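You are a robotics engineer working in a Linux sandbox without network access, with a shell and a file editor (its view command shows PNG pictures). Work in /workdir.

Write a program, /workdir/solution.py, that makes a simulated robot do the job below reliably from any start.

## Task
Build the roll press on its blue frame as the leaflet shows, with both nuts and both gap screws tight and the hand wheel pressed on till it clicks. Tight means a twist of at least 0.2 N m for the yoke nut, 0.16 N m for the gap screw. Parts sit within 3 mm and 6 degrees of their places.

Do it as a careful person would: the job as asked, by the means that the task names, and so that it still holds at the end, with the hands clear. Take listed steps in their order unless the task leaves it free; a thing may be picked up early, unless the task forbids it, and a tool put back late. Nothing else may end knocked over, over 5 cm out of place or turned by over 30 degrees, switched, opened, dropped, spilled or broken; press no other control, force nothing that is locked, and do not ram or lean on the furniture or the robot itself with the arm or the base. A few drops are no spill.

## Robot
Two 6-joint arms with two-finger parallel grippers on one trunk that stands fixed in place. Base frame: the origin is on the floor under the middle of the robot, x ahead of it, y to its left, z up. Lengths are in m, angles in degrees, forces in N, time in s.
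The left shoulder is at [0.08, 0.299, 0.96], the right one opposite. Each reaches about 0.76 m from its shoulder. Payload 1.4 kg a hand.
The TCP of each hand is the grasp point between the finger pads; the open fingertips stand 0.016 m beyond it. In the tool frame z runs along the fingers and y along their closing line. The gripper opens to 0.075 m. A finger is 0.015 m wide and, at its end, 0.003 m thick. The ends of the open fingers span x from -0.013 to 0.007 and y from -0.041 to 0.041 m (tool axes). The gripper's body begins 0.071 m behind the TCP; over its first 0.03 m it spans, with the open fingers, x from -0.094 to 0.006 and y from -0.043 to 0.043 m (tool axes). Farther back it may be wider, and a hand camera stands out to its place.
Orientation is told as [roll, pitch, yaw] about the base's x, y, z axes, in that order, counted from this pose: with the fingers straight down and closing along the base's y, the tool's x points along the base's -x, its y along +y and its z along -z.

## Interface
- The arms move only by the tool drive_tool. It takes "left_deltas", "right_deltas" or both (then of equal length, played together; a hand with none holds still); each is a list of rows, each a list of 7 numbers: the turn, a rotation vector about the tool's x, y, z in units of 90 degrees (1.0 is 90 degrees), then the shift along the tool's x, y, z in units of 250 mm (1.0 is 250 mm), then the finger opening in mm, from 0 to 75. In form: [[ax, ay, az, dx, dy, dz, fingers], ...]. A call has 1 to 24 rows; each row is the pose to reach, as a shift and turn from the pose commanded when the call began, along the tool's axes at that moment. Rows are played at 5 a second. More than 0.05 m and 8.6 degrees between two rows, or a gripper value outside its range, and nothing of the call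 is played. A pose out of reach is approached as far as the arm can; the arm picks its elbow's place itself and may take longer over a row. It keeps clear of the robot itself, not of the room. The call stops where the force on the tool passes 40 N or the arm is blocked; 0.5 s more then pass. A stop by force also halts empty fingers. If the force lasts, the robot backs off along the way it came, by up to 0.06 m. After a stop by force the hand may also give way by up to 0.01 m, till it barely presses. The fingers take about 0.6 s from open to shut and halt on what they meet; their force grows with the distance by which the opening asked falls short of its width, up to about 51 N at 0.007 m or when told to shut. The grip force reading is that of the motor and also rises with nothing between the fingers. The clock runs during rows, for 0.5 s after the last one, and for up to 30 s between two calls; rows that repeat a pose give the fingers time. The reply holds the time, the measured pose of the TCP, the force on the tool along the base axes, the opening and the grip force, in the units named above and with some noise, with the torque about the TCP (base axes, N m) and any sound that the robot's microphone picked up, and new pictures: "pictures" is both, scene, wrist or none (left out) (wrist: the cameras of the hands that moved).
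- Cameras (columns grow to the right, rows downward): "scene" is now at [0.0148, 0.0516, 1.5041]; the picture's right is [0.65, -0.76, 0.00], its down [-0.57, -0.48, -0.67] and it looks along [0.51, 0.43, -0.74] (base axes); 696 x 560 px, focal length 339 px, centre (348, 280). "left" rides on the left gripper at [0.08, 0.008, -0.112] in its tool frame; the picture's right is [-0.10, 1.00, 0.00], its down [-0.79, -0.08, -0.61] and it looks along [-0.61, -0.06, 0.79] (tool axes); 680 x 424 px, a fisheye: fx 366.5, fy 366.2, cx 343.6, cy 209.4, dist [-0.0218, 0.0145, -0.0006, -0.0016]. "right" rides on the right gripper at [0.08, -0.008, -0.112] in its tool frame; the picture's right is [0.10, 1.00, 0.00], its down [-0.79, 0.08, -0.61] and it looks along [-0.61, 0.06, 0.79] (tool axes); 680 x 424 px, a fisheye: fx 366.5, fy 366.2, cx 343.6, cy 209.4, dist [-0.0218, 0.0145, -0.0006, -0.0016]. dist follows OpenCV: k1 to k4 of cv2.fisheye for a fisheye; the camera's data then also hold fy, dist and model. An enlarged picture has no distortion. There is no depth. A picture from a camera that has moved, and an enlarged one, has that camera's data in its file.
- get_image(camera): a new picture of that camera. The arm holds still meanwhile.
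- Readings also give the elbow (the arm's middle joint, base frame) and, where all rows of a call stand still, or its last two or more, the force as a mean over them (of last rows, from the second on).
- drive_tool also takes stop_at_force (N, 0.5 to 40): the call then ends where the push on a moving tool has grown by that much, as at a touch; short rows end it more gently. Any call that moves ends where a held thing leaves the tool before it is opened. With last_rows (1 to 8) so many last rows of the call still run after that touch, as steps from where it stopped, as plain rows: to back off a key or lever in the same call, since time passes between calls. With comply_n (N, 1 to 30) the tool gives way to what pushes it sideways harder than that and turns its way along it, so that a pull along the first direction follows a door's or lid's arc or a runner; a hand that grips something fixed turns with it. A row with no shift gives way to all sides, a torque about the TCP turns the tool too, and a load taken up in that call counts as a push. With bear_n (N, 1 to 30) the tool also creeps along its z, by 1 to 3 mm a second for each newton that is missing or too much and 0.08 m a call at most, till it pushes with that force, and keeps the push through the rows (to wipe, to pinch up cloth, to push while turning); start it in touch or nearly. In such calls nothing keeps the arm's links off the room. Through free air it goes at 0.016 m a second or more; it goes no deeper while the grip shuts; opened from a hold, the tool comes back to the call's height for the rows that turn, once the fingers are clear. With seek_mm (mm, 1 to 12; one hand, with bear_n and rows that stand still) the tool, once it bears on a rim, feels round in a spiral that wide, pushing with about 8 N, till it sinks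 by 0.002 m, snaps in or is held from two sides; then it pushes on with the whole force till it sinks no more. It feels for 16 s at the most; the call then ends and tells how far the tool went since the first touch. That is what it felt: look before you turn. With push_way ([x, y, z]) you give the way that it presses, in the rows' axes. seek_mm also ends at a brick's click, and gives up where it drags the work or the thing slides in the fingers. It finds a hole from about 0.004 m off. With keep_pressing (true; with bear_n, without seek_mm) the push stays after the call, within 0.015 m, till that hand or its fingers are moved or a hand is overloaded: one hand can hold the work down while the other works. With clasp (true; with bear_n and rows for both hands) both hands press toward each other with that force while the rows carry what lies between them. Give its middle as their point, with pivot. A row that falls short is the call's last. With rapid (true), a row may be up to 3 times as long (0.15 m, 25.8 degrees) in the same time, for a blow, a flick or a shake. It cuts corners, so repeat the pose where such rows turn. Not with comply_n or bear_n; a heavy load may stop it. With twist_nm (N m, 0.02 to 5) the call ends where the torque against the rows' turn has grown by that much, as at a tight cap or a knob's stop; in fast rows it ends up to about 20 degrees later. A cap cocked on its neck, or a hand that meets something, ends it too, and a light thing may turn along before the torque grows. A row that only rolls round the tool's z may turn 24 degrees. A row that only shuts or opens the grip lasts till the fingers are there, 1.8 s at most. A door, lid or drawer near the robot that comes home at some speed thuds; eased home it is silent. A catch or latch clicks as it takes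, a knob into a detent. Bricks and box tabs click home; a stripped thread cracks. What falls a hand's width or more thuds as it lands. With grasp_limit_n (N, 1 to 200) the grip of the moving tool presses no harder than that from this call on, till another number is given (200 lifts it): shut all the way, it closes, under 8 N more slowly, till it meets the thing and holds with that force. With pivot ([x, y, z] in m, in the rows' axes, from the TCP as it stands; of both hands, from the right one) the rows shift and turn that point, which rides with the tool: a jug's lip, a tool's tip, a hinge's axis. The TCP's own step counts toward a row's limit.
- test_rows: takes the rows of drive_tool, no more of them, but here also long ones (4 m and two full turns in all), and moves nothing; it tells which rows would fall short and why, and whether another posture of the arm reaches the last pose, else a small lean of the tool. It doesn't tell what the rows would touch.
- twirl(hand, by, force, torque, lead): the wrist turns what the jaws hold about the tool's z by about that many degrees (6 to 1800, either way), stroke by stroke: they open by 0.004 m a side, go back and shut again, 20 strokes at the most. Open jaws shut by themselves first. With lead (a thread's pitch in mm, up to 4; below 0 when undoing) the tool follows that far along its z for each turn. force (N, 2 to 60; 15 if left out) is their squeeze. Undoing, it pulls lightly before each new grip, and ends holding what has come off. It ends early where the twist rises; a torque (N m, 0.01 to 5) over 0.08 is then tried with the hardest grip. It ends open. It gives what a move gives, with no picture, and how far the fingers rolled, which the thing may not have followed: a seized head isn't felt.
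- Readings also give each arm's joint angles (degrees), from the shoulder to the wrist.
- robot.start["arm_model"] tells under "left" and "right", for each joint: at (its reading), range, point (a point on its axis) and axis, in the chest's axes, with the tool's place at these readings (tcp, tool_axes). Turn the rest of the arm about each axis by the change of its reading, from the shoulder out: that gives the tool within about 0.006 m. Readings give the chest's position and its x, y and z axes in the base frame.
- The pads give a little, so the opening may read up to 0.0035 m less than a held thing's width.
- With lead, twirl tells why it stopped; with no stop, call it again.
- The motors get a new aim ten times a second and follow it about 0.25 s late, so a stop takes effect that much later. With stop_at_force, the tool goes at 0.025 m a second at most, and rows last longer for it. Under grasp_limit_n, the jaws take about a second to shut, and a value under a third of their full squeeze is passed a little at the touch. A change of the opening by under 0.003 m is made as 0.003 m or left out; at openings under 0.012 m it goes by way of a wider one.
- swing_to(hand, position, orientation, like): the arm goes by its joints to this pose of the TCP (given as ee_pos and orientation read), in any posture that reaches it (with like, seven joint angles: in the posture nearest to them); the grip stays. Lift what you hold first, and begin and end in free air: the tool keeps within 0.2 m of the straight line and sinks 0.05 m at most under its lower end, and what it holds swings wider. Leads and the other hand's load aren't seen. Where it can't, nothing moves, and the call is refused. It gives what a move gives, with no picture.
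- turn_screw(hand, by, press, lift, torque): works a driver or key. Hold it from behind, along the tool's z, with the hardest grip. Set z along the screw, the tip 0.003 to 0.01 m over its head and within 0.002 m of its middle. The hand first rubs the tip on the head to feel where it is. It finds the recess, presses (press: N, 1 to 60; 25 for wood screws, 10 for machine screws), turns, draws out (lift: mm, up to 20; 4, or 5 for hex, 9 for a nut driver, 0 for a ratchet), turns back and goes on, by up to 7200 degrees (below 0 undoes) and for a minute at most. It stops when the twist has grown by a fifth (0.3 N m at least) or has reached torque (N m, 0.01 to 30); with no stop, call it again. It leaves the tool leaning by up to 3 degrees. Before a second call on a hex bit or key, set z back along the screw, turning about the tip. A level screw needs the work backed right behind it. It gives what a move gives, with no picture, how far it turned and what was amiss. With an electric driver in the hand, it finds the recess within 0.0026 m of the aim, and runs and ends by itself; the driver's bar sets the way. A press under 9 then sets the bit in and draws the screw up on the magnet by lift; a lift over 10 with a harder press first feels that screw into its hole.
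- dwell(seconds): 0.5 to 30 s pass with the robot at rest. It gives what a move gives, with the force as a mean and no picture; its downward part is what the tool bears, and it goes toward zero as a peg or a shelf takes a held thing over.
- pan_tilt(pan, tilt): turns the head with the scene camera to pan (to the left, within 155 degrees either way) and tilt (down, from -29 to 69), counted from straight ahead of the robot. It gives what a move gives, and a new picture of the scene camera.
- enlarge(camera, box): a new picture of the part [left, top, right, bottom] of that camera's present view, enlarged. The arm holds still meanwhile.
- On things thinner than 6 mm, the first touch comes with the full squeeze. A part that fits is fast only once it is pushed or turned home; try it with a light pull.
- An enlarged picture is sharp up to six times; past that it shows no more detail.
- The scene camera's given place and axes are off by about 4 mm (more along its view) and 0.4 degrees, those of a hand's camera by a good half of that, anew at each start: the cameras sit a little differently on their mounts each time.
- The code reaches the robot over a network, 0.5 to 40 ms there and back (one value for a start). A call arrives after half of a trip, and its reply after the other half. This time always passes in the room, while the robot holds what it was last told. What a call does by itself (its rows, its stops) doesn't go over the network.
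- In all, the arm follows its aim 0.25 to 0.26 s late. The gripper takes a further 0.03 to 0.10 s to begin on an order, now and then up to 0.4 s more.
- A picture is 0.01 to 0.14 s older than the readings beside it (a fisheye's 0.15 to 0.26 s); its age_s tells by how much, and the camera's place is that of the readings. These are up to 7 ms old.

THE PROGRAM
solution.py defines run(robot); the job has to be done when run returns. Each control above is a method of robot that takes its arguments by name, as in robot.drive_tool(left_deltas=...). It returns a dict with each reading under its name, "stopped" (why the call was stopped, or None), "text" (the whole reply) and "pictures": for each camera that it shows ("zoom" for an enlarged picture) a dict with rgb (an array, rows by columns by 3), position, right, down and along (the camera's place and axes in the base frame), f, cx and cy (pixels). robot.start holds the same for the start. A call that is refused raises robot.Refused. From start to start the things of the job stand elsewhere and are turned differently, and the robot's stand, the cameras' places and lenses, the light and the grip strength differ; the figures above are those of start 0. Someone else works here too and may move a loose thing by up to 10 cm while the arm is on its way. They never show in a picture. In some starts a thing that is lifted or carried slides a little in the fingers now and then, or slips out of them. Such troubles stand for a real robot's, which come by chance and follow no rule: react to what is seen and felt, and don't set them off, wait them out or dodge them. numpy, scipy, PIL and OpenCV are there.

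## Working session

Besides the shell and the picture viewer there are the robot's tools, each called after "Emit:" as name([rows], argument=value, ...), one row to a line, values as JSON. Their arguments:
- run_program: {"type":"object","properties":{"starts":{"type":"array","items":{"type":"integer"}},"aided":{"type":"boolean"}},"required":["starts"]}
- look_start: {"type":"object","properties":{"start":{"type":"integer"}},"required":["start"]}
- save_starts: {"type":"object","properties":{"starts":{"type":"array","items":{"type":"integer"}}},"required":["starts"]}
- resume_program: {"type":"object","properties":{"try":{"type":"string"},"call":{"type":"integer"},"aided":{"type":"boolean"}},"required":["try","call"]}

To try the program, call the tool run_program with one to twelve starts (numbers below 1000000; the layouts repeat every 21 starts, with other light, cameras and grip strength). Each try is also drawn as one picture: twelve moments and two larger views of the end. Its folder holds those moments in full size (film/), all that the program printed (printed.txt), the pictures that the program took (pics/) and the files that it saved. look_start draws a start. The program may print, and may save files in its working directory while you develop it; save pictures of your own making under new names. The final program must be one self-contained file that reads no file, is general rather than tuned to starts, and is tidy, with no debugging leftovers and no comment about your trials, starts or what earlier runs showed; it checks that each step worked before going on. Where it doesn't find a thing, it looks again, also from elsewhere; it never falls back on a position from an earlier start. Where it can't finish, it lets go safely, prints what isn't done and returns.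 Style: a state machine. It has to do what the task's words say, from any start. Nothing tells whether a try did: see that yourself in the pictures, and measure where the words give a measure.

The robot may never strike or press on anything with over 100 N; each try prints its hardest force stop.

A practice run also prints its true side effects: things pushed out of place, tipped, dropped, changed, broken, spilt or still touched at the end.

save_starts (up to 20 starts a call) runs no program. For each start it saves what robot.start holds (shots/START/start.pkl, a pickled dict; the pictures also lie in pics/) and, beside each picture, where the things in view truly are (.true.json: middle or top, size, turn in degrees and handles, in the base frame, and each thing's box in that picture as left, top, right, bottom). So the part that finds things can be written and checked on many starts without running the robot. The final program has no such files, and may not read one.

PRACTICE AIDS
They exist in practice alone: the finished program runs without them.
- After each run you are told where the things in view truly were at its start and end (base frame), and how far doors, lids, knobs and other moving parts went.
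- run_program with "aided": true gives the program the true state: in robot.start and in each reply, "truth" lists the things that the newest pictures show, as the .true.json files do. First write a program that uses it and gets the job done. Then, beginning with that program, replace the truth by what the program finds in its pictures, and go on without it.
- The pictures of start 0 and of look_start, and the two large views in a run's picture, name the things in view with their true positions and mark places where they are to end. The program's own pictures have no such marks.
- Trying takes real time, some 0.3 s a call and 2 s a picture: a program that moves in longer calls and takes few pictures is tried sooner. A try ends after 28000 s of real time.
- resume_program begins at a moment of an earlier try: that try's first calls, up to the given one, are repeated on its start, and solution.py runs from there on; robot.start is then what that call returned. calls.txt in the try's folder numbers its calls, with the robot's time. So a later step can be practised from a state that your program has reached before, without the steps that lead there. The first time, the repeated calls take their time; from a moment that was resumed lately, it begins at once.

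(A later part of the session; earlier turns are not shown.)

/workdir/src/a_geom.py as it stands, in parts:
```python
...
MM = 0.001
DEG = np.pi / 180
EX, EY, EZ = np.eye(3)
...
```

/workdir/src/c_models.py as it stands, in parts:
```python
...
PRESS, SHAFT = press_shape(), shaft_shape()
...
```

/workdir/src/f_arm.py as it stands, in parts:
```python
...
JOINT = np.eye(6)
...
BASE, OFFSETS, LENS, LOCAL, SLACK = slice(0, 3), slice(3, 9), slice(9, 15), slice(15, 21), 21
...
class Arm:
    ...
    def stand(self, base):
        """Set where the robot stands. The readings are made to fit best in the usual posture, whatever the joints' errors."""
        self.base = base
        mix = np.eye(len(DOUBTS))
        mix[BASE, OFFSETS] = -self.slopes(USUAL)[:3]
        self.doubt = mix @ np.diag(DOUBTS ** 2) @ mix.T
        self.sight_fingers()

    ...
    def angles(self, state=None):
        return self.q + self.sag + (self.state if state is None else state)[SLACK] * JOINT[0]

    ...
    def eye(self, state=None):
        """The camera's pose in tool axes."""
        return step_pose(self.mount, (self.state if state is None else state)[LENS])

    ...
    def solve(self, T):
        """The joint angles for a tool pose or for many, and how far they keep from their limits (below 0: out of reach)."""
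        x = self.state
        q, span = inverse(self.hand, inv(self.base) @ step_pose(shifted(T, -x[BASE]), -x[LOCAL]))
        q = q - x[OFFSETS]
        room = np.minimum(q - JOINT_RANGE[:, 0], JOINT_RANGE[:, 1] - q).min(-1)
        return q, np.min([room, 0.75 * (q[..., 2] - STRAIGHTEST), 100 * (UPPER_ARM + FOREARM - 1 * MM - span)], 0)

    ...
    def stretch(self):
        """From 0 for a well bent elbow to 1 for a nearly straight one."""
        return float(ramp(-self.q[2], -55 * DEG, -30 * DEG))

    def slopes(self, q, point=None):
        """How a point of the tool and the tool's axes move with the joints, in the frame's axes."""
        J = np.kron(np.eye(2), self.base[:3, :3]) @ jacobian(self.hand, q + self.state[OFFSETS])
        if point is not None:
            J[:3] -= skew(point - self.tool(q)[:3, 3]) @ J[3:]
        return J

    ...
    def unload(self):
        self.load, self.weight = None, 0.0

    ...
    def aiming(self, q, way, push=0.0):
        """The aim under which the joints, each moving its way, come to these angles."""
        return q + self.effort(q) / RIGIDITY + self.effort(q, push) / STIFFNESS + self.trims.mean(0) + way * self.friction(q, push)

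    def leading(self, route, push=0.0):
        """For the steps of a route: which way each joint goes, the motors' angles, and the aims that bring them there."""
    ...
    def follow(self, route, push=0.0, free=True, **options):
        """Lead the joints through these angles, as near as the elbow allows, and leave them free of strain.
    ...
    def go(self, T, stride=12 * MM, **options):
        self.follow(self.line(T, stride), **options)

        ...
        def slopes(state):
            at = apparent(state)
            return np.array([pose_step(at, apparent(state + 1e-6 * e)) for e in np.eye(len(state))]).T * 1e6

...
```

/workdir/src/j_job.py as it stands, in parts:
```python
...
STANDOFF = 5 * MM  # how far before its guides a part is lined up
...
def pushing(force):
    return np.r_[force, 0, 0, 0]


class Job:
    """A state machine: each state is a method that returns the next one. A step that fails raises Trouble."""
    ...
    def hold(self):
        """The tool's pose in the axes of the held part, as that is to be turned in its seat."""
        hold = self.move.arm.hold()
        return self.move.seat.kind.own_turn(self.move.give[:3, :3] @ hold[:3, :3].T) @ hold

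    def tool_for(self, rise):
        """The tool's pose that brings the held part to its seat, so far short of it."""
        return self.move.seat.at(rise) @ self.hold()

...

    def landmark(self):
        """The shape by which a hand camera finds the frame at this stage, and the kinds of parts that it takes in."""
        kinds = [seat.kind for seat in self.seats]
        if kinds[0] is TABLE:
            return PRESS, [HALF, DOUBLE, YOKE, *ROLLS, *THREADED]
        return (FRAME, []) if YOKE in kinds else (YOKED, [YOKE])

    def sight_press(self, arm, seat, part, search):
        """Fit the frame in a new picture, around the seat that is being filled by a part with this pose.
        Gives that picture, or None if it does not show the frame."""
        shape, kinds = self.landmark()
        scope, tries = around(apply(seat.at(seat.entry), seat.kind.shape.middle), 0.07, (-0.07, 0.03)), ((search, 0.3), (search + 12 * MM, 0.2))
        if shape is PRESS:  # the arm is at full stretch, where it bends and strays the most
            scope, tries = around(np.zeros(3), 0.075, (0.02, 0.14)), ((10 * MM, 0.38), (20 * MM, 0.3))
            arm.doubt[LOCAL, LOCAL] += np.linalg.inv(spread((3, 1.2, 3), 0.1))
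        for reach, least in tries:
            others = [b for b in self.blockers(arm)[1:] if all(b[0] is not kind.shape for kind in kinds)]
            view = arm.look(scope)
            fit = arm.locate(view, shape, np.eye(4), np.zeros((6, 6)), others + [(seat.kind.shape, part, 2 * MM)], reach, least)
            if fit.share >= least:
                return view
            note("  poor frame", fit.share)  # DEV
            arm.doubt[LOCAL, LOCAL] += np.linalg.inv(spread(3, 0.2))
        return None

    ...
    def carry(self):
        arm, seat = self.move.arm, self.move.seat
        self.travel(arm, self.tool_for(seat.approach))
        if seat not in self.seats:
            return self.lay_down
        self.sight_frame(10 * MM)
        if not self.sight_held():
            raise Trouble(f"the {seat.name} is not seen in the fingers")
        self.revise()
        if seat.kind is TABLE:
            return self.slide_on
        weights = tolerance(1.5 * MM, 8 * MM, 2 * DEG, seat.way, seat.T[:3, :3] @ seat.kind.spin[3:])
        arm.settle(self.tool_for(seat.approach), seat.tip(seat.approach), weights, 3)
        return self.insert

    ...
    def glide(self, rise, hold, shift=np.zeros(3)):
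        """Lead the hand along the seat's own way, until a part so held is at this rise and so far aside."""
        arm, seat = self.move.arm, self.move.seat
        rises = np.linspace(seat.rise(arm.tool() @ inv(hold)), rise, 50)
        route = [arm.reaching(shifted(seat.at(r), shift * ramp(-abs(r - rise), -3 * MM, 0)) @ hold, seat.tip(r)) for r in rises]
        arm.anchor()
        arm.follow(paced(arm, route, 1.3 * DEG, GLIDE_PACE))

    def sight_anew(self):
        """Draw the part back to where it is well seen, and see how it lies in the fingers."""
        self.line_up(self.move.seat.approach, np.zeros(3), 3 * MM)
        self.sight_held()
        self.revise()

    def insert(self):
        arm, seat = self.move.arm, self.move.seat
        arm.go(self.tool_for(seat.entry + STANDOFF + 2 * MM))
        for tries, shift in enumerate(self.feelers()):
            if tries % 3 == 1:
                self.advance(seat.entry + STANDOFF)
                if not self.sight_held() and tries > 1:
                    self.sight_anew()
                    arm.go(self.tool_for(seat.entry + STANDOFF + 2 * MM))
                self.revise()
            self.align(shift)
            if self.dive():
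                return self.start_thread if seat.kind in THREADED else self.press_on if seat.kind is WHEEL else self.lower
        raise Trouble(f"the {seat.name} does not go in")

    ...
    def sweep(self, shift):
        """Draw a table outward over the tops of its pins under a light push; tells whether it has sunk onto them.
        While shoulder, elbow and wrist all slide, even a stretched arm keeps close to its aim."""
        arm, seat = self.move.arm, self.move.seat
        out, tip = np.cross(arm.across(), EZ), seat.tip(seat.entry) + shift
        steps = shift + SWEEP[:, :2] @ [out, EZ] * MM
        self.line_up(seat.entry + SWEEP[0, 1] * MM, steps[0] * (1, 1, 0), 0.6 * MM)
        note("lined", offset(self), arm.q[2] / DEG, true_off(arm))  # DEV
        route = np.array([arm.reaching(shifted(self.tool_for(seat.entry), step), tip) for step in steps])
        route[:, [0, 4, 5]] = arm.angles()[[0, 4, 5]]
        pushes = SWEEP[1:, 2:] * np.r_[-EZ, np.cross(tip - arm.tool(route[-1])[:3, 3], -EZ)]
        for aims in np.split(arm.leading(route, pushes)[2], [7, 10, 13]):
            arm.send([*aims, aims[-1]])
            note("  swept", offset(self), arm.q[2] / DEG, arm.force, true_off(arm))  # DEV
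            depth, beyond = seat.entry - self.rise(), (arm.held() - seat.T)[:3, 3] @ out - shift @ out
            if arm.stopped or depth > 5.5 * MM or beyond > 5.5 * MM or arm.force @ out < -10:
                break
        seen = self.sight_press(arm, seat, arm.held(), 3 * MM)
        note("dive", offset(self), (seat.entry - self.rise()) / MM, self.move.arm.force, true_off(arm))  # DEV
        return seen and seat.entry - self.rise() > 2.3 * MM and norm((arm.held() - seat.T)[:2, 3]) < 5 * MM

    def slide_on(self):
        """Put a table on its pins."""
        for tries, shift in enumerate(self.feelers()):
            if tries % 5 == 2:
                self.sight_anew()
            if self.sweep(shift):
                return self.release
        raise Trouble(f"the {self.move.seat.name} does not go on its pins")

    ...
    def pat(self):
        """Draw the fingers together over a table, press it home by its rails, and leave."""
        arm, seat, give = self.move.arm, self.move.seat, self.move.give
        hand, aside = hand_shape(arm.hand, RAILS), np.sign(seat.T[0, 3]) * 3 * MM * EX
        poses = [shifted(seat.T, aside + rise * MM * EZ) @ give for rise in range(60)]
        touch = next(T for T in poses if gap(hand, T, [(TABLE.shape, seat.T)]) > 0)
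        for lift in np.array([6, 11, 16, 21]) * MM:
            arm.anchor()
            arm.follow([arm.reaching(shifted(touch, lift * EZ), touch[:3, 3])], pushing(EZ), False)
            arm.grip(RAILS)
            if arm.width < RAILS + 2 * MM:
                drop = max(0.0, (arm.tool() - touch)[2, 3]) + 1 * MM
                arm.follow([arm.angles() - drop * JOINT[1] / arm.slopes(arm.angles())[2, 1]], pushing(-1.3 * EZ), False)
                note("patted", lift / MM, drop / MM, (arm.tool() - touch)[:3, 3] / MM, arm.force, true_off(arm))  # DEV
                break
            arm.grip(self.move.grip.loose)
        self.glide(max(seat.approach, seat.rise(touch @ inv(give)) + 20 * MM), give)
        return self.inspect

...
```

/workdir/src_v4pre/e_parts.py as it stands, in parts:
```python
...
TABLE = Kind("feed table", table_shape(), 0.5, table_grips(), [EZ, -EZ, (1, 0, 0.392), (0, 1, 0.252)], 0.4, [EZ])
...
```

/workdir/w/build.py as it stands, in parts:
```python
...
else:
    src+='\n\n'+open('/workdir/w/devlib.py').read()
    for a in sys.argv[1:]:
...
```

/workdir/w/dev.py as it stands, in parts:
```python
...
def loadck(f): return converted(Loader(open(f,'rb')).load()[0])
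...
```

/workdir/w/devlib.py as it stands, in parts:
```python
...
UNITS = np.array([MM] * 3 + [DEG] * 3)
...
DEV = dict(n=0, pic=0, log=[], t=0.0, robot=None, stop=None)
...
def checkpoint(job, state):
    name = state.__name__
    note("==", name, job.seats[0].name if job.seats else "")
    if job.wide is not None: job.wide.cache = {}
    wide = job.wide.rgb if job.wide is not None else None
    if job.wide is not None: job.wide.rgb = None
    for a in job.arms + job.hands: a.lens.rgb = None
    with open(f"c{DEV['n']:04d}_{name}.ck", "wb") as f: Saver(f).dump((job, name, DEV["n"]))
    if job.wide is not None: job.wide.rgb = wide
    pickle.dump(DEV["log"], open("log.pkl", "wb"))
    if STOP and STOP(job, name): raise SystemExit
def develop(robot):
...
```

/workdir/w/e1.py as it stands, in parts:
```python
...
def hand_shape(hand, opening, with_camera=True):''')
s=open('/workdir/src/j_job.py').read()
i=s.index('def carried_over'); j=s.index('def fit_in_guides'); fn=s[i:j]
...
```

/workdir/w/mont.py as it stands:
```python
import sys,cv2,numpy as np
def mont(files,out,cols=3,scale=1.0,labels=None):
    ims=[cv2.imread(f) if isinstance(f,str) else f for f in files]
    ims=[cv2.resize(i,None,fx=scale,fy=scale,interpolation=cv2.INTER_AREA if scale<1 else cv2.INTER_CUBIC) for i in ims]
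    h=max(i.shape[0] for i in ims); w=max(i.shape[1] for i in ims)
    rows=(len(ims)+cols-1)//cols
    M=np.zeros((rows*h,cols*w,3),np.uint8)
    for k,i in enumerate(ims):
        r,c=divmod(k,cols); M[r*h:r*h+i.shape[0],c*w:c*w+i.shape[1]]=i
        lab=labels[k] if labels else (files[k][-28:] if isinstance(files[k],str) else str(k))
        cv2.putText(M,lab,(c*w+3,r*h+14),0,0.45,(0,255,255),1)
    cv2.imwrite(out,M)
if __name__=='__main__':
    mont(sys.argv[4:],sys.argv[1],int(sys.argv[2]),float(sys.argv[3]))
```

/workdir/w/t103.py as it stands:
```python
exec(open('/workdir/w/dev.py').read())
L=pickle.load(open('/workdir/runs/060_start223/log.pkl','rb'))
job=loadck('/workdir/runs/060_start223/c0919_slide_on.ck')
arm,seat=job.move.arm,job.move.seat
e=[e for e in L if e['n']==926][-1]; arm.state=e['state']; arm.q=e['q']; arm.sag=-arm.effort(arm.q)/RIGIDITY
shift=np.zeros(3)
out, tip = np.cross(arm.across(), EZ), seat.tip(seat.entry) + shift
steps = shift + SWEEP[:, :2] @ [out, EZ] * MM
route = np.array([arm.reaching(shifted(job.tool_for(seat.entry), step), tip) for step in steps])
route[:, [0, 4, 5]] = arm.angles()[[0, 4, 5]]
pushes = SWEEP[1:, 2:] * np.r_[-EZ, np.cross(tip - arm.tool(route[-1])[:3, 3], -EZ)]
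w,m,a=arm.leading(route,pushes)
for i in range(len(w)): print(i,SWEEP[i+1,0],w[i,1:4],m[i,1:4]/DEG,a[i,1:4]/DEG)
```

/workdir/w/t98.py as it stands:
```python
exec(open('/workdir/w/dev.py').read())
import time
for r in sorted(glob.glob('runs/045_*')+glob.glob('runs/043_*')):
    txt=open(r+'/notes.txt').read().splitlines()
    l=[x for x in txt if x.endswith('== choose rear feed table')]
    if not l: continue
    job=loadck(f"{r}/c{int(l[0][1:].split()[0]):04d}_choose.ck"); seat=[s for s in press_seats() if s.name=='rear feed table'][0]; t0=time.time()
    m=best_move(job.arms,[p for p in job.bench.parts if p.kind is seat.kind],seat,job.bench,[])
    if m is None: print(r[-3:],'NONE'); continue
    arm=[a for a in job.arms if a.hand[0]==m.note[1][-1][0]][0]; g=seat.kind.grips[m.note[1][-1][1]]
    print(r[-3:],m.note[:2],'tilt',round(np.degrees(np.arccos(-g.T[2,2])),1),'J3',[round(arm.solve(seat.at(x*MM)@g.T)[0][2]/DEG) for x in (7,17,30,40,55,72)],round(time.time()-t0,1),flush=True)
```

```bash
cd /workdir && cat w/ed.py && cp -r src src_v5pre && python3 - <<'E'
import sys; sys.path.insert(0,'w')
p='src/j_job.py'; s=open(p).read()
def sub(a,b):
    global s
    assert s.count(a)==1,(s.count(a),a); s=s.replace(a,b)
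sub("""        route[:, [0, 4, 5]] = arm.angles()[[0, 4, 5]]
""","""        route[:, [0, 4, 5]] = arm.angles()[[0, 4, 5]]
        route[3:, 1], route[3:, 2] = np.maximum.accumulate(route[3:, 1]), np.minimum.accumulate(route[3:, 2])
""")
sub("""        While shoulder, elbow and wrist all slide, even a stretched arm keeps close to its aim.\"\"\"""",
    """        While shoulder and elbow both slide and neither turns back, even a stretched arm keeps close to its aim.\"\"\"""")
sub("""    def landmark(self):""","""    def landmark(self, arm):""")
sub("""        if kinds[0] is TABLE:
            return PRESS""","""        if kinds[0] is TABLE and arm.stretch() > 0:
            return PRESS""")
sub("self.landmark()","self.landmark(arm)")
sub("""        if seat.kind is TABLE:
            return self.slide_on
""","""        if seat.kind is TABLE and arm.solve(self.tool_for(seat.entry))[0][2] < 48 * DEG:
            return self.slide_on
""")
sub("""    def insert(self):
        arm, seat = self.move.arm, self.move.seat
        arm.go(self.tool_for(seat.entry + STANDOFF + 2 * MM))
""","""    def near_guides(self):
        seat = self.move.seat
        rise = seat.entry + STANDOFF + 2 * MM
        if seat.swing:
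            self.glide(rise, self.hold())
        else:
            self.move.arm.go(self.tool_for(rise))

    def insert(self):
        seat = self.move.seat
        self.near_guides()
""")
sub("""                    self.sight_anew()
                    arm.go(self.tool_for(seat.entry + STANDOFF + 2 * MM))
""","""                    self.sight_anew()
                    self.near_guides()
""")
sub("""                arm.follow([arm.angles() - drop * JOINT[1] / arm.slopes(arm.angles())[2, 1]], pushing(-1.3 * EZ), False)
""","""                step = -drop * JOINT[1] / arm.slopes(arm.angles())[2, 1]
                arm.follow(arm.angles() + np.outer((0.5, 1, 1), step), pushing(-1.3 * EZ), False)
""")
sub('''"""Put a table on its pins."""''','''"""Put a table on its pins at the end of the arm's reach."""''')
open(p,'w').write(s)
E
export OMP_NUM_THREADS=1; python3 w/t103.py | tail -3; timeout 100 python3 w/t98.py; grep -n "def insert" -A14 src_v2/j_job.py; grep -n "def lower" -A22 src_v2/j_job.py
```

```text
def sub(f,a,b,cnt=1):
    f='/workdir/src/'+f; s=open(f).read(); assert s.count(a)>=1,(f,a); open(f,'w').write(s.replace(a,b,cnt))
def between(f,a,b,new):
    f='/workdir/src/'+f; s=open(f).read(); i=s.index(a); j=s.index(b,i); open(f,'w').write(s[:i]+new+s[j:])
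12 5.0 [ 1. -1.  1.] [76.91 24.94 32.12] [79.23 24.24 33.74]
13 5.75 [ 1. -1.  1.] [77.28 24.23 32.35] [79.61 23.53 33.98]
14 6.5 [-1.  1. -1.] [77.16 24.56 31.94] [75.13 25.34 31.53]
212 (27.0, [('r', 27), ('l', 212)]) tilt 47.0 J3 [39, 37, 42, 41, 44, 48] 1.3
214 (34.6, [('r', 216)]) tilt 51.0 J3 [32, 30, 36, 34, 39, 43] 1.0
215 (35.0, [('r', 30), ('l', 214)]) tilt 49.0 J3 [34, 32, 38, 36, 40, 44] 1.1
216 (24.7, [('r', 28), ('l', 209)]) tilt 44.0 J3 [41, 40, 45, 43, 46, 49] 1.3
217 (29.7, [('r', 214)]) tilt 49.0 J3 [31, 29, 36, 34, 39, 43] 1.2
219 (24.8, [('r', 212)]) tilt 47.0 J3 [32, 30, 36, 34, 39, 43] 1.4
220 (28.6, [('r', 29), ('l', 212)]) tilt 47.0 J3 [37, 35, 40, 38, 42, 46] 1.3
221 (29.1, [('r', 214)]) tilt 49.0 J3 [32, 30, 36, 34, 39, 43] 1.2
227 (31.9, [('r', 215)]) tilt 50.0 J3 [33, 31, 37, 35, 39, 43] 1.1
231 (5.2, [('l', 24), ('l', 110)]) tilt 5.0 J3 [76, 75, 77, 76, 77, 78] 2.0
222 (33.0, [('r', 28), ('l', 214)]) tilt 49.0 J3 [36, 34, 39, 38, 42, 46] 1.0
223 (31.9, [('r', 215)]) tilt 50.0 J3 [33, 31, 37, 35, 39, 43] 1.1
224 (31.7, [('r', 27), ('l', 213)]) tilt 48.0 J3 [35, 33, 38, 36, 41, 45] 1.0
225 (32.4, [('r', 25), ('l', 214)]) tilt 49.0 J3 [34, 32, 38, 36, 41, 45] 1.1
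226 (25.7, [('r', 23), ('l', 211)]) tilt 46.0 J3 [37, 35, 41, 39, 43, 46] 1.2
228 (29.4, [('r', 62), ('l', 212)]) tilt 47.0 J3 [34, 32, 38, 36, 41, 45] 1.3
229 (28.1, [('r', 27), ('l', 212)]) tilt 47.0 J3 [35, 33, 39, 37, 41, 45] 1.3
234 (23.5, [('r', 212)]) tilt 47.0 J3 [34, 32, 38, 37, 41, 45] 1.5
235 (34.2, [('r', 216)]) tilt 51.0 J3 [33, 31, 37, 35, 40, 44] 1.0
237 (24.7, [('r', 28), ('l', 209)]) tilt 44.0 J3 [42, 40, 45, 43, 46, 50] 1.3
260 (7.2, [('l', 276), ('l', 110)]) tilt 5.0 J3 [77, 76, 78, 76, 78, 78] 0.7
466:    def insert(self):
467-        arm, seat = self.move.arm, self.move.seat
468-        arm.go(self.tool_for(seat.entry + STANDOFF + 2 * MM))
469-        far = unit(np.cross(seat.way, arm.tool()[:3, 1]))
470-        for tries, (along, aside) in enumerate(FEELERS):
471-            if tries % 3 == 1:
472-                self.advance(seat.entry + STANDOFF)
473-                if not self.sight_held() and tries > 1:
474-                    arm.go(self.tool_for(seat.approach))
475-                    self.sight_held()
476-                    self.revise()
477-                    arm.go(self.tool_for(seat.entry + STANDOFF + 2 * MM))
478-                self.revise()
479-            self.align(along * far + aside * np.cross(far, seat.way))
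480-            if self.dive():
484:    def lower(self):
485-        move = self.move
486-        if self.rise() > move.release + 1.5 * MM:
487-            move.arm.go(self.tool_for(move.release - 1 * MM), stride=6 * MM, free=False)
488-        note("lowered", offset(self), move.release / MM, move.arm.force)  # DEV
489-        return self.release
490-
491-    def press_on(self):
492-        """Slide the wheel along its shaft, then push harder and harder until it clicks."""
493-        arm, seat = self.move.arm, self.move.seat
494-        arm.heard = ""
495-        for push in (3, 8, 20, 26, 32, 37):
496-            force = push * seat.way
497-            route = np.vstack([arm.angles(), arm.line(self.tool_for(max(0.0, self.rise() - 12 * MM)), 5 * MM)])
498-            aims = arm.leading(route, np.r_[force, np.cross((arm.held() - arm.tool())[:3, 3], force)])[2]
499-            arm.send(aims + aims[-1:] * 3)
500-            note("push", push, offset(self), arm.force, arm.width / MM)  # DEV
501-            if "snap" in arm.heard or "click" in arm.heard:
502-                arm.send([arm.resting(arm.angles())] * 3)
503-                return self.release
504-        raise Trouble("the hand wheel does not click")
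505-
506-    def release(self):
```

```bash
cd /workdir && python3 - <<'E'
exec(open('w/ed.py').read())
sub('j_job.py',"""        route[3:, 1], route[3:, 2] = np.maximum.accumulate(route[3:, 1]), np.minimum.accumulate(route[3:, 2])
""","")
sub('j_job.py',"""        for aims in np.split(arm.leading(route, pushes)[2], [7, 10, 13]):
""","""        ways, motors, _ = arm.leading(route)
        ways[2:, 1], ways[3:, 2] = 1, -1
        for aims in np.split([arm.aiming(*row) for row in zip(motors, ways, pushes)], [7, 10, 13]):
""")
s=open('w/devlib.py').read()
s=s.replace("""    for a in job.arms + job.hands: a.lens.rgb = None
""","""    pics = [(a, a.lens.rgb) for a in job.hands]
    for a in job.hands: a.lens.rgb = None; a.lens.cache = {}
""").replace("""    if job.wide is not None: job.wide.rgb = wide
""","""    if job.wide is not None: job.wide.rgb = wide
    for a, rgb in pics: a.lens.rgb = rgb
""")
open('w/devlib.py','w').write(s)
E
sed -n 75,106p w/devlib.py; sed -n 1,60p src/d_vision.py; cat w/build.py
```

```text
def checkpoint(job, state):
    name = state.__name__
    note("==", name, job.seats[0].name if job.seats else "")
    if job.wide is not None: job.wide.cache = {}
    wide = job.wide.rgb if job.wide is not None else None
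    if job.wide is not None: job.wide.rgb = None
    pics = [(a, a.lens.rgb) for a in job.hands]
    for a in job.hands: a.lens.rgb = None; a.lens.cache = {}
    with open(f"c{DEV['n']:04d}_{name}.ck", "wb") as f: Saver(f).dump((job, name, DEV["n"]))
    if job.wide is not None: job.wide.rgb = wide
    for a, rgb in pics: a.lens.rgb = rgb
    pickle.dump(DEV["log"], open("log.pkl", "wb"))
    if STOP and STOP(job, name): raise SystemExit
def develop(robot):
    DEV["robot"] = Counting(robot)
    try:
        if RESUME and robot.start["t"] > 0:
            job, name, DEV["n"] = Loader(open(RESUME, "rb")).load()
            job = converted(job)
            fresh = Job(type("R", (), dict(start=pickle.load(open("/workdir/shots/1/start.pkl", "rb")))))
            for k, v in fresh.__dict__.items(): job.__dict__.setdefault(k, v)
            for a in job.arms:
                for k, v in fresh.hands[0].__dict__.items(): a.__dict__.setdefault(k, np.copy(v) if isinstance(v, np.ndarray) else v)
            if EXPERIMENT: EXPERIMENT(job)
            else: job.run(getattr(job, RESUME_STATE or name))
        else:
            job = Job(DEV["robot"]); job.run(job.begin)
    except SystemExit: pass
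    except Exception:
        note(traceback.format_exc()); print(traceback.format_exc()[-600:])
    pickle.dump(DEV["log"], open("log.pkl", "wb"))
    return True
# ---------------------------------------------------------------- pictures

class View:
    """A picture with its camera; `T` is the camera's pose in whatever frame the caller works in."""

    def __init__(self, picture, T=None):
        self.rgb = np.ascontiguousarray(picture["rgb"])
        axes = np.array([picture[k] for k in ("right", "down", "along")], float).T
        self.told = pose(picture["position"], Rotation.from_matrix(axes).as_matrix())
        self.T = self.told if T is None else T
        self.f = np.array([picture["f"], picture.get("fy", picture["f"])], float)
        self.centre = np.array([picture["cx"], picture["cy"]], float) - 0.5
        self.dist = picture.get("dist")
        self.extent = np.array(self.rgb.shape[1::-1])
        self.cache = {}

    def at(self, T):
        other = View.__new__(View)
        other.__dict__.update(self.__dict__, T=T)
        return other

    def project(self, P):
        C = apply(inv(self.T), P)
        if self.dist is None:
            return C[..., :2] / np.maximum(C[..., 2:], 1e-3) * self.f + self.centre
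        r = np.maximum(np.linalg.norm(C[..., :2], axis=-1, keepdims=True), 1e-9)
        a = np.arctan2(r, C[..., 2:])
        bent = a * np.polyval(np.r_[np.asarray(self.dist)[::-1], 1], np.minimum(a, 1.4) ** 2)
        return C[..., :2] / r * bent * self.f + self.centre

    def rays(self, uv):
        xy = (np.asarray(uv, float) - self.centre) / self.f
        if self.dist is None:
            return unit(np.concatenate([xy, np.ones_like(xy[..., :1])], -1)) @ self.T[:3, :3].T
        bent = np.maximum(np.linalg.norm(xy, axis=-1, keepdims=True), 1e-9)
        a = bent
        for _ in range(5):
            a = bent / np.polyval(np.r_[np.asarray(self.dist)[::-1], 1], a ** 2)
        return np.concatenate([xy / bent * np.sin(a), np.cos(a)], -1) @ self.T[:3, :3].T

    def on_level(self, uv, z):
        d = self.rays(uv)
        return self.T[:3, 3] + d * (z - self.T[2, 3]) / np.minimum(d[..., 2:], -1e-3)

    def inside(self, uv, margin=0):
        return ((uv >= margin) & (uv <= self.extent - 1 - margin)).all(-1)

    def smooth(self, blur):
        if blur not in self.cache:
            self.cache[blur] = cv2.GaussianBlur(self.rgb.astype(np.float32), (0, 0), blur)
        return self.cache[blur]


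def sample(image, uv):
    flat = uv.reshape(len(uv), -1, 2).astype(np.float32)
    values = cv2.remap(image, flat, None, cv2.INTER_LINEAR, borderMode=cv2.BORDER_REPLICATE)
    return values.reshape(uv.shape[:-1] + image.shape[2:])


def ramp(x, low, high):
"""build.py [final] | [key=value ...] [x=file]"""
import glob,sys,re
src='\n\n'.join(open(f).read().rstrip('\n')+'\n' for f in sorted(glob.glob('/workdir/src/*.py')))
if sys.argv[1:2]==['final']:
    src=''.join(l for l in src.splitlines(True) if not l.rstrip().endswith('# DEV'))
else:
    src+='\n\n'+open('/workdir/w/devlib.py').read()
    for a in sys.argv[1:]:
        k,v=a.split('=',1)
        if k=='x': src+='\n'+open(v).read()
        elif k=='resume':
            run,n=v.split(':'); f=sorted(glob.glob(f'/workdir/runs/{run}*/c{int(n):04d}_*.ck'),key=__import__('os').path.getmtime)[-1]; src+=f'\nRESUME={f!r}\n'; print(f)
        elif k=='state': src+=f'\nRESUME_STATE={v!r}\n'
        elif k=='stop': src+=f'\nSTOP=lambda job,name: name=="choose" and job.seats and job.seats[0].name=={v!r}\n'
open('/workdir/solution.py','w').write(src)
compile(src,'solution.py','exec')
```

```bash
cd /workdir && cat > w/t105.py <<'E'
exec(open('/workdir/w/dev.py').read())
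os.makedirs('/tmp/mock',exist_ok=True); os.chdir('/tmp/mock')
st=pickle.load(open('/workdir/shots/3/start.pkl','rb'))
R=type('R',(),dict(start=st,Refused=KeyError)); DEV['robot']=R
job=Job(R); checkpoint(job,job.begin)
for a in job.hands: a.stand(np.eye(4)); print(a.state[LENS]/UNITS)
checkpoint(job,job.survey); print(os.path.getsize('c0000_survey.ck'))
job=loadck('/workdir/runs/060_start223/c0919_slide_on.ck')
arm=job.move.arm
def send(aims,way=(),opening=None,**o):
    print('send',len(aims),(np.array(aims)[:,1:4]/DEG).round(1).tolist()[:8])
arm.send=send; job.sight_press=lambda *a: True; arm.grip=lambda w: setattr(arm,'width',w); arm.wait=lambda:None; arm.anchor=lambda:None
job.line_up=lambda *a:None
print(job.sweep(np.zeros(3))); job.near_guides(); arm.unload(); print(job.pat().__name__)
E
export OMP_NUM_THREADS=1; python3 w/t105.py 2>&1 | cut -c1-250; python3 w/build.py
```

```text
== begin left lower half bearing
fingers left 0.95 [-0.39  0.46 -1.49 -0.   -0.02  0.02]
[-0.51 -1.13  0.97  0.02  0.01 -0.02]
fingers right 0.97 [ 0.47  1.86 -1.86  0.06 -0.02 -0.14]
[-1.8  -0.89  1.64  0.01 -0.04  0.15]
== survey left lower half bearing
16961
lined [11.77 -0.49 67.72 -0.38 -6.06 -0.15] 37.698 
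send 8 [[69.6, 33.5, 27.3], [69.0, 35.4, 26.0], [73.5, 35.7, 25.6], [74.0, 33.9, 28.2], [74.4, 33.6, 28.9], [74.9, 32.8, 29.4], [75.4, 31.8, 29.9], [75.4, 31.8, 29.9]]
  swept [11.77 -0.49 67.72 -0.38 -6.06 -0.15] 37.698 [ 1.76  1.21 -0.42] 
dive [11.77 -0.49 67.72 -0.38 -6.06 -0.15] -58.012 [ 1.76  1.21 -0.42] 
False
send 20 [[63.0, 38.2, 23.1], [60.9, 43.5, 18.6], [66.3, 40.7, 21.6], [67.2, 39.7, 22.3], [68.0, 38.5, 23.1], [68.9, 37.4, 23.8], [69.8, 36.3, 24.6], [70.7, 35.1, 25.4]]
send 3 [[77.0, 26.9, 30.2], [77.0, 26.9, 30.2], [75.1, 28.1, 29.9]]
send 7 [[68.2, 36.5, 25.7], [71.1, 36.5, 25.7], [74.0, 36.5, 25.6], [74.0, 36.5, 25.6], [74.0, 36.5, 25.6], [74.0, 36.5, 25.6], [71.3, 36.2, 24.6]]
patted 6.0 65.744 [ 1.25 -0.43 64.74] [ 1.76  1.21 -0.42] 
send 7 [[63.3, 38.4, 23.5], [61.3, 43.4, 18.4], [60.8, 43.9, 18.0], [60.6, 44.1, 17.9], [60.6, 44.1, 17.9], [60.6, 44.1, 17.9], [62.8, 43.3, 19.0]]
inspect
```

Emit:
run_program(starts=[240,241,242,243,244,245,246,247,248,249,250,251])

```text
start 240: the program ran to its end; ended at 2184 s after 1074 calls; force stops 0; side effects: none; picture: runs/061_start240/film.png
truly, at the start (base frame, m): 
truly, at the end (base frame, m): lower roll middle [0.59, 0.015, 0.789], turned -180.0 degrees; long-ended upper roll middle [0.59, 0.005, 0.824], turned 0.0 degrees; press yoke middle [0.591, 0.01, 0.852], turned -90.0 degrees; half bearing middle [0.59, 0.076, 0.781], turned -90.0 degrees; double bearing middle [0.59, -0.057, 0.807], turned -90.0 degrees; half bearing middle [0.59, 0.076, 0.833], turned -90.0 degrees; feed table middle [0.636, 0.01, 0.794], turned -89.0 degrees; half bearing middle [0.59, -0.056, 0.781], turned -90.0 degrees; double bearing middle [0.59, 0.076, 0.807], turned -90.0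 degrees; half bearing middle [0.59, -0.056, 0.833], turned -90.0 degrees; feed table middle [0.544, 0.01, 0.794], turned -91.0 degrees; yoke nut middle [0.616, -0.056, 0.867], turned -39.0 degrees; gap screw middle [0.591, -0.056, 0.87], turned -49.0 degrees; yoke nut middle [0.564, 0.076, 0.867], turned -34.0 degrees; gap screw middle [0.591, 0.076, 0.87], turned -30.0 degrees; hand wheel middle [0.59, -0.089, 0.824], turned 0.0 degrees
The roll press is built.

start 241: the program ran to its end; ended at 2270 s after 1060 calls; force stops 0; side effects: none; picture: runs/061_start241/film.png
truly, at the start (base frame, m): lower roll middle [0.463, 0.248, 0.771], turned 3.0 degrees; long-ended upper roll middle [0.535, 0.242, 0.771], turned 3.0 degrees; press yoke middle [0.653, 0.27, 0.746], turned -69.0 degrees; half bearing middle [0.406, 0.123, 0.749], turned -79.0 degrees; double bearing middle [0.466, -0.076, 0.757], turned -62.0 degrees; half bearing middle [0.386, -0.083, 0.749], turned -91.0 degrees; feed table middle [0.661, -0.188, 0.758], turned -127.0 degrees; half bearing middle [0.399, 0.007, 0.749], turned -94.0 degrees; double bearing middle [0.398, -0.156, 0.757], turned -98.0 degrees; half bearing middle [0.432, -0.277, 0.749], turned -81.0 degrees; feed table middle [0.718, -0.36, 0.758], turned -96.0 degrees; yoke nut middle [0.447, -0.204, 0.749], turned -88.0 degrees; gap screw middle [0.586, -0.343, 0.77], turned -101.0 degrees; yoke nut middle [0.53, -0.26, 0.749], turned -118.0 degrees; gap screw middle [0.575, -0.402, 0.77], turned -101.0 degrees; hand wheel middle [0.525, -0.18, 0.776], turned 32.0 degrees
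truly, at the end (base frame, m): lower roll middle [0.59, 0.015, 0.79], turned 0.0 degrees; long-ended upper roll middle [0.59, 0.005, 0.824], turned 0.0 degrees; press yoke middle [0.591, 0.01, 0.852], turned -90.0 degrees; half bearing middle [0.59, -0.056, 0.781], turned -90.0 degrees; double bearing middle [0.59, -0.056, 0.807], turned -90.0 degrees; half bearing middle [0.59, 0.076, 0.833], turned -90.0 degrees; feed table middle [0.544, 0.01, 0.794], turned -90.0 degrees; half bearing middle [0.59, 0.076, 0.781], turned -90.0 degrees; double bearing middle [0.59, 0.076, 0.807], turned -90.0 degrees; half bearing middle [0.59, -0.056, 0.833], turned -90.0 degrees; feed table middle [0.636, 0.01, 0.794], turned -91.0 degrees; yoke nut middle [0.564, 0.076, 0.867], turned -42.0 degrees; gap screw middle [0.591, 0.076, 0.87], turned -79.0 degrees; yoke nut middle [0.616, -0.056, 0.867], turned -94.0 degrees; gap screw middle [0.591, -0.056, 0.87], turned -45.0 degrees; hand wheel middle [0.59, -0.089, 0.824], turned 0.0 degrees
The roll press is built.

start 242: the program ran to its end; ended at 368 s after 215 calls; force stops 0; side effects: none; picture: runs/061_start242/film.png
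truly, at the start (base frame, m): 
truly, at the end (base frame, m): 
Stopped: no arm can bring the lower roll to its place. Not done: lower roll, left double bearing, right double bearing, upper roll, left upper half bearing, right upper half bearing, yoke, left yoke nut, right yoke nut, left gap screw, right gap screw, rear feed table, front feed table, hand wheel.

start 243: the program ran to its end; ended at 2398 s after 1105 calls; force stops 0; side effects: none; picture: runs/061_start243/film.png
truly, at the start (base frame, m): 
truly, at the end (base frame, m): lower roll middle [0.59, 0.016, 0.789], turned 180.0 degrees; long-ended upper roll middle [0.59, 0.005, 0.824], turned 0.0 degrees; press yoke middle [0.591, 0.01, 0.852], turned -90.0 degrees; half bearing middle [0.59, -0.056, 0.781], turned -90.0 degrees; double bearing middle [0.59, 0.076, 0.807], turned -90.0 degrees; half bearing middle [0.59, 0.076, 0.833], turned -90.0 degrees; feed table middle [0.636, 0.01, 0.794], turned -90.0 degrees; half bearing middle [0.59, 0.076, 0.781], turned -90.0 degrees; double bearing middle [0.59, -0.056, 0.807], turned -90.0 degrees; half bearing middle [0.59, -0.056, 0.833], turned -90.0 degrees; feed table middle [0.544, 0.01, 0.794], turned -90.0 degrees; yoke nut middle [0.616, -0.056, 0.867], turned -20.0 degrees; gap screw middle [0.591, -0.056, 0.87], turned -46.0 degrees; yoke nut middle [0.564, 0.076, 0.867], turned -43.0 degrees; gap screw middle [0.591, 0.076, 0.87], turned -32.0 degrees; hand wheel middle [0.59, -0.089, 0.824], turned 0.0 degrees
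The roll press is built.

start 244: the program ran to its end; ended at 2337 s after 1156 calls; force stops 0; side effects: none; picture: runs/061_start244/film.png
truly, at the start (base frame, m): lower roll middle [0.458, 0.263, 0.771], turned 3.0 degrees; long-ended upper roll middle [0.53, 0.256, 0.771], turned 3.0 degrees; press yoke middle [0.646, 0.283, 0.746], turned -96.0 degrees; half bearing middle [0.4, 0.126, 0.749], turned -77.0 degrees; double bearing middle [0.475, -0.041, 0.757], turned -52.0 degrees; half bearing middle [0.414, -0.157, 0.749], turned -120.0 degrees; feed table middle [0.735, -0.222, 0.758], turned -108.0 degrees; half bearing middle [0.39, 0.033, 0.749], turned -92.0 degrees; double bearing middle [0.414, -0.06, 0.757], turned -99.0 degrees; half bearing middle [0.449, -0.245, 0.749], turned -87.0 degrees; feed table middle [0.63, -0.258, 0.758], turned -99.0 degrees; yoke nut middle [0.518, -0.14, 0.749], turned -87.0 degrees; gap screw middle [0.59, -0.349, 0.77], turned -109.0 degrees; yoke nut middle [0.442, -0.355, 0.749], turned -78.0 degrees; gap screw middle [0.57, -0.406, 0.77], turned -109.0 degrees; hand wheel middle [0.53, -0.208, 0.776], turned 14.0 degrees
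truly, at the end (base frame, m): lower roll middle [0.59, 0.015, 0.789], turned 180.0 degrees; long-ended upper roll middle [0.59, 0.005, 0.824], turned 0.0 degrees; press yoke middle [0.59, 0.01, 0.852], turned -90.0 degrees; half bearing middle [0.59, 0.076, 0.781], turned -90.0 degrees; double bearing middle [0.59, -0.056, 0.807], turned -90.0 degrees; half bearing middle [0.59, 0.076, 0.833], turned -90.0 degrees; feed table middle [0.544, 0.01, 0.794], turned -90.0 degrees; half bearing middle [0.59, -0.056, 0.781], turned -90.0 degrees; double bearing middle [0.59, 0.076, 0.807], turned -90.0 degrees; half bearing middle [0.59, -0.056, 0.833], turned -90.0 degrees; feed table middle [0.636, 0.01, 0.794], turned -91.0 degrees; yoke nut middle [0.564, 0.076, 0.867], turned -62.0 degrees; gap screw middle [0.59, -0.056, 0.87], turned -44.0 degrees; yoke nut middle [0.616, -0.056, 0.867], turned -53.0 degrees; gap screw middle [0.591, 0.076, 0.87], turned -61.0 degrees; hand wheel middle [0.59, -0.089, 0.824], turned 0.0 degrees
The roll press is built.

start 245: the program ran to its end; ended at 2268 s after 1044 calls; force stops 0; side effects: none; picture: runs/061_start245/film.png
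truly, at the start (base frame, m): 
truly, at the end (base frame, m): lower roll middle [0.59, 0.015, 0.79], turned 180.0 degrees; long-ended upper roll middle [0.59, 0.005, 0.824], turned 0.0 degrees; press yoke middle [0.591, 0.01, 0.852], turned -90.0 degrees; half bearing middle [0.59, -0.056, 0.781], turned -90.0 degrees; double bearing middle [0.59, 0.076, 0.807], turned -90.0 degrees; half bearing middle [0.59, 0.076, 0.833], turned -90.0 degrees; feed table middle [0.636, 0.01, 0.794], turned -90.0 degrees; half bearing middle [0.59, 0.076, 0.781], turned -90.0 degrees; double bearing middle [0.59, -0.056, 0.807], turned -90.0 degrees; half bearing middle [0.59, -0.056, 0.833], turned -90.0 degrees; feed table middle [0.544, 0.01, 0.794], turned -89.0 degrees; yoke nut middle [0.564, 0.076, 0.867], turned -70.0 degrees; gap screw middle [0.591, -0.056, 0.87], turned -41.0 degrees; yoke nut middle [0.616, -0.056, 0.867], turned -68.0 degrees; gap screw middle [0.591, 0.076, 0.87], turned -14.0 degrees; hand wheel middle [0.59, -0.089, 0.824], turned 0.0 degrees
The roll press is built.

start 246: the program ran to its end; ended at 1474 s after 865 calls; force stops 0; side effects: none; picture: runs/061_start246/film.png
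truly, at the start (base frame, m): lower roll middle [0.412, 0.341, 0.771], turned -12.0 degrees; long-ended upper roll middle [0.48, 0.316, 0.771], turned -12.0 degrees; press yoke middle [0.638, 0.262, 0.746], turned -113.0 degrees; half bearing middle [0.5, 0.151, 0.749], turned -104.0 degrees; double bearing middle [0.523, -0.119, 0.757], turned -113.0 degrees; half bearing middle [0.404, -0.167, 0.749], turned -110.0 degrees; feed table middle [0.621, -0.158, 0.758], turned -123.0 degrees; half bearing middle [0.425, 0.019, 0.749], turned -124.0 degrees; double bearing middle [0.427, -0.041, 0.757], turned -93.0 degrees; half bearing middle [0.389, -0.273, 0.749], turned -101.0 degrees; feed table middle [0.618, -0.242, 0.758], turned -120.0 degrees; yoke nut middle [0.41, -0.222, 0.749], turned -96.0 degrees; gap screw middle [0.575, -0.321, 0.77], turned -85.0 degrees; yoke nut middle [0.496, -0.376, 0.749], turned -78.0 degrees; gap screw middle [0.58, -0.381, 0.77], turned -85.0 degrees; hand wheel middle [0.53, -0.21, 0.776], turned 10.0 degrees
truly, at the end (base frame, m): lower roll middle [0.59, 0.013, 0.789], turned 0.0 degrees; long-ended upper roll middle [0.59, 0.003, 0.824], turned 0.0 degrees; press yoke middle [0.591, 0.009, 0.852], turned -90.0 degrees; half bearing middle [0.59, 0.076, 0.781], turned -90.0 degrees; half bearing middle [0.59, -0.057, 0.781], turned 90.0 degrees; feed table middle [0.621, -0.158, 0.758], turned -123.0 degrees; half bearing middle [0.59, -0.056, 0.833], turned -90.0 degrees; double bearing middle [0.59, 0.076, 0.807], turned -90.0 degrees; half bearing middle [0.59, 0.076, 0.833], turned -90.0 degrees; feed table middle [0.618, -0.242, 0.758], turned -120.0 degrees; yoke nut middle [0.564, 0.076, 0.867], turned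 -47.0 degrees; gap screw middle [0.575, -0.321, 0.77], turned -85.0 degrees; yoke nut middle [0.615, -0.056, 0.867], turned 40.0 degrees; gap screw middle [0.58, -0.381, 0.77], turned -85.0 degrees; hand wheel middle [0.53, -0.21, 0.776], turned 10.0 degrees
Stopped: the right yoke nut is not tight. Not done: right yoke nut, left gap screw, right gap screw, rear feed table, front feed table, hand wheel.

start 247: the program ran to its end; ended at 2283 s after 1095 calls; force stops 0; side effects: none; picture: runs/061_start247/film.png
truly, at the start (base frame, m): lower roll middle [0.411, 0.263, 0.771], turned -2.0 degrees; long-ended upper roll middle [0.483, 0.25, 0.771], turned -2.0 degrees; press yoke middle [0.636, 0.252, 0.746], turned -81.0 degrees; half bearing middle [0.447, 0.077, 0.749], turned -66.0 degrees; double bearing middle [0.396, -0.047, 0.757], turned -118.0 degrees; half bearing middle [0.413, -0.211, 0.749], turned -76.0 degrees; feed table middle [0.726, -0.231, 0.758], turned -93.0 degrees; half bearing middle [0.483, -0.076, 0.749], turned -85.0 degrees; double bearing middle [0.407, -0.12, 0.757], turned -74.0 degrees; half bearing middle [0.453, -0.328, 0.749], turned -83.0 degrees; feed table middle [0.574, -0.269, 0.758], turned -92.0 degrees; yoke nut middle [0.411, -0.282, 0.749], turned -61.0 degrees; gap screw middle [0.586, -0.355, 0.77], turned -99.0 degrees; yoke nut middle [0.507, -0.291, 0.749], turned -74.0 degrees; gap screw middle [0.576, -0.414, 0.77], turned -99.0 degrees; hand wheel middle [0.502, -0.174, 0.776], turned 20.0 degrees
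truly, at the end (base frame, m): lower roll middle [0.59, 0.015, 0.79], turned 0.0 degrees; long-ended upper roll middle [0.59, 0.005, 0.824], turned 180.0 degrees; press yoke middle [0.59, 0.009, 0.852], turned -90.0 degrees; half bearing middle [0.59, -0.056, 0.781], turned -90.0 degrees; double bearing middle [0.59, -0.056, 0.807], turned -90.0 degrees; half bearing middle [0.59, 0.076, 0.833], turned -90.0 degrees; feed table middle [0.544, 0.01, 0.794], turned -90.0 degrees; half bearing middle [0.59, 0.076, 0.781], turned -90.0 degrees; double bearing middle [0.59, 0.076, 0.807], turned -90.0 degrees; half bearing middle [0.59, -0.056, 0.833], turned -90.0 degrees; feed table middle [0.636, 0.009, 0.794], turned -90.0 degrees; yoke nut middle [0.616, -0.056, 0.867], turned -33.0 degrees; gap screw middle [0.59, 0.075, 0.87], turned -30.0 degrees; yoke nut middle [0.564, 0.076, 0.867], turned -38.0 degrees; gap screw middle [0.59, -0.057, 0.87], turned -65.0 degrees; hand wheel middle [0.59, -0.089, 0.824], turned 0.0 degrees
The roll press is built.

start 248: the program ran to its end; ended at 2190 s after 1037 calls; force stops 0; side effects: none; picture: runs/061_start248/film.png
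truly, at the start (base frame, m): lower roll middle [0.429, 0.308, 0.771], turned 25.0 degrees; long-ended upper roll middle [0.499, 0.329, 0.771], turned 25.0 degrees; press yoke middle [0.665, 0.284, 0.746], turned -110.0 degrees; half bearing middle [0.51, 0.167, 0.749], turned -108.0 degrees; double bearing middle [0.499, -0.119, 0.757], turned -117.0 degrees; half bearing middle [0.425, -0.198, 0.749], turned -106.0 degrees; feed table middle [0.677, -0.176, 0.758], turned -109.0 degrees; half bearing middle [0.476, -0.049, 0.749], turned -59.0 degrees; double bearing middle [0.404, -0.11, 0.757], turned -69.0 degrees; half bearing middle [0.455, -0.259, 0.749], turned -67.0 degrees; feed table middle [0.645, -0.344, 0.758], turned -83.0 degrees; yoke nut middle [0.511, -0.268, 0.749], turned -108.0 degrees; gap screw middle [0.567, -0.302, 0.77], turned -91.0 degrees; yoke nut middle [0.465, -0.312, 0.749], turned -79.0 degrees; gap screw middle [0.567, -0.362, 0.77], turned -91.0 degrees; hand wheel middle [0.554, -0.181, 0.776], turned -4.0 degrees
truly, at the end (base frame, m): lower roll middle [0.59, 0.015, 0.79], turned 180.0 degrees; long-ended upper roll middle [0.59, 0.005, 0.824], turned 0.0 degrees; press yoke middle [0.59, 0.011, 0.852], turned -90.0 degrees; half bearing middle [0.59, 0.076, 0.781], turned -90.0 degrees; half bearing middle [0.59, 0.076, 0.833], turned -90.0 degrees; feed table middle [0.636, 0.01, 0.794], turned -90.0 degrees; half bearing middle [0.59, -0.056, 0.781], turned -90.0 degrees; double bearing middle [0.59, 0.076, 0.807], turned -90.0 degrees; half bearing middle [0.59, -0.056, 0.833], turned -90.0 degrees; feed table middle [0.544, 0.01, 0.794], turned -90.0 degrees; yoke nut middle [0.616, -0.056, 0.867], turned -81.0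 degrees; gap screw middle [0.59, -0.055, 0.87], turned -44.0 degrees; yoke nut middle [0.564, 0.076, 0.867], turned -37.0 degrees; gap screw middle [0.59, 0.077, 0.87], turned -88.0 degrees; hand wheel middle [0.59, -0.089, 0.824], turned 0.0 degrees
The roll press is built.

start 249: the program ran to its end; ended at 2332 s after 1072 calls; force stops 0; side effects: none; picture: runs/061_start249/film.png
truly, at the start (base frame, m): 
truly, at the end (base frame, m): lower roll middle [0.59, 0.016, 0.789], turned 180.0 degrees; long-ended upper roll middle [0.59, 0.005, 0.824], turned 0.0 degrees; press yoke middle [0.59, 0.01, 0.852], turned -90.0 degrees; half bearing middle [0.59, 0.076, 0.781], turned -90.0 degrees; double bearing middle [0.59, -0.056, 0.807], turned -90.0 degrees; half bearing middle [0.59, 0.076, 0.833], turned -90.0 degrees; feed table middle [0.636, 0.01, 0.794], turned -90.0 degrees; half bearing middle [0.59, -0.056, 0.781], turned -90.0 degrees; double bearing middle [0.59, 0.076, 0.807], turned -90.0 degrees; half bearing middle [0.59, -0.056, 0.833], turned -90.0 degrees; feed table middle [0.544, 0.01, 0.794], turned -90.0 degrees; yoke nut middle [0.616, -0.056, 0.867], turned -44.0 degrees; gap screw middle [0.59, 0.076, 0.87], turned -29.0 degrees; yoke nut middle [0.564, 0.076, 0.867], turned -60.0 degrees; gap screw middle [0.59, -0.056, 0.87], turned -42.0 degrees; hand wheel middle [0.59, -0.089, 0.824], turned 0.0 degrees
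The roll press is built.

start 250: the program ran to its end; ended at 2344 s after 1150 calls; force stops 0; side effects: none; picture: runs/061_start250/film.png
truly, at the start (base frame, m): lower roll middle [0.451, 0.333, 0.771], turned -21.0 degrees; long-ended upper roll middle [0.515, 0.298, 0.771], turned -20.0 degrees; press yoke middle [0.669, 0.261, 0.746], turned -67.0 degrees; half bearing middle [0.472, 0.07, 0.749], turned -80.0 degrees; double bearing middle [0.396, -0.079, 0.757], turned -81.0 degrees; half bearing middle [0.416, -0.195, 0.749], turned -103.0 degrees; feed table middle [0.696, -0.217, 0.758], turned -121.0 degrees; half bearing middle [0.412, -0.027, 0.749], turned -61.0 degrees; double bearing middle [0.462, -0.137, 0.757], turned -90.0 degrees; half bearing middle [0.409, -0.281, 0.749], turned -69.0 degrees; feed table middle [0.665, -0.352, 0.758], turned -62.0 degrees; yoke nut middle [0.522, -0.226, 0.749], turned -98.0 degrees; gap screw middle [0.559, -0.345, 0.77], turned -92.0 degrees; yoke nut middle [0.463, -0.376, 0.749], turned -66.0 degrees; gap screw middle [0.558, -0.405, 0.77], turned -92.0 degrees; hand wheel middle [0.589, -0.212, 0.776], turned -6.0 degrees
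truly, at the end (base frame, m): lower roll middle [0.59, 0.015, 0.789], turned 0.0 degrees; long-ended upper roll middle [0.59, 0.005, 0.824], turned 0.0 degrees; press yoke middle [0.59, 0.01, 0.852], turned -90.0 degrees; half bearing middle [0.59, 0.076, 0.781], turned -90.0 degrees; double bearing middle [0.59, 0.076, 0.807], turned -90.0 degrees; half bearing middle [0.59, 0.076, 0.833], turned -90.0 degrees; feed table middle [0.636, 0.01, 0.794], turned -90.0 degrees; half bearing middle [0.59, -0.056, 0.781], turned -90.0 degrees; double bearing middle [0.59, -0.056, 0.807], turned -90.0 degrees; half bearing middle [0.59, -0.056, 0.833], turned -90.0 degrees; feed table middle [0.707, -0.017, 0.756], turned -127.0 degrees; yoke nut middle [0.564, 0.076, 0.867], turned -58.0 degrees; gap screw middle [0.59, 0.076, 0.87], turned -31.0 degrees; yoke nut middle [0.616, -0.056, 0.867], turned -40.0 degrees; gap screw middle [0.59, -0.056, 0.87], turned -58.0 degrees; hand wheel middle [0.589, -0.212, 0.776], turned -6.0 degrees
Stopped: no arm can bring the rear feed table to its place. Not done: rear feed table, front feed table, hand wheel.

start 251: the program ran to its end; ended at 2335 s after 1113 calls; force stops 0; side effects: none; picture: runs/061_start251/film.png
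truly, at the start (base frame, m): 
truly, at the end (base frame, m): lower roll middle [0.59, 0.015, 0.789], turned 0.0 degrees; long-ended upper roll middle [0.59, 0.005, 0.824], turned 0.0 degrees; press yoke middle [0.59, 0.01, 0.852], turned -90.0 degrees; half bearing middle [0.59, -0.057, 0.781], turned -90.0 degrees; double bearing middle [0.59, 0.076, 0.807], turned -90.0 degrees; half bearing middle [0.59, 0.076, 0.833], turned -90.0 degrees; feed table middle [0.636, 0.01, 0.794], turned -91.0 degrees; half bearing middle [0.59, 0.076, 0.781], turned -90.0 degrees; double bearing middle [0.59, -0.056, 0.807], turned -90.0 degrees; half bearing middle [0.59, -0.056, 0.833], turned -90.0 degrees; feed table middle [0.544, 0.01, 0.794], turned -90.0 degrees; yoke nut middle [0.564, 0.076, 0.867], turned -23.0 degrees; gap screw middle [0.59, 0.076, 0.87], turned -31.0 degrees; yoke nut middle [0.616, -0.056, 0.867], turned -25.0 degrees; gap screw middle [0.59, -0.056, 0.87], turned -49.0 degrees; hand wheel middle [0.59, -0.089, 0.824], turned 0.0 degrees
The roll press is built.
```

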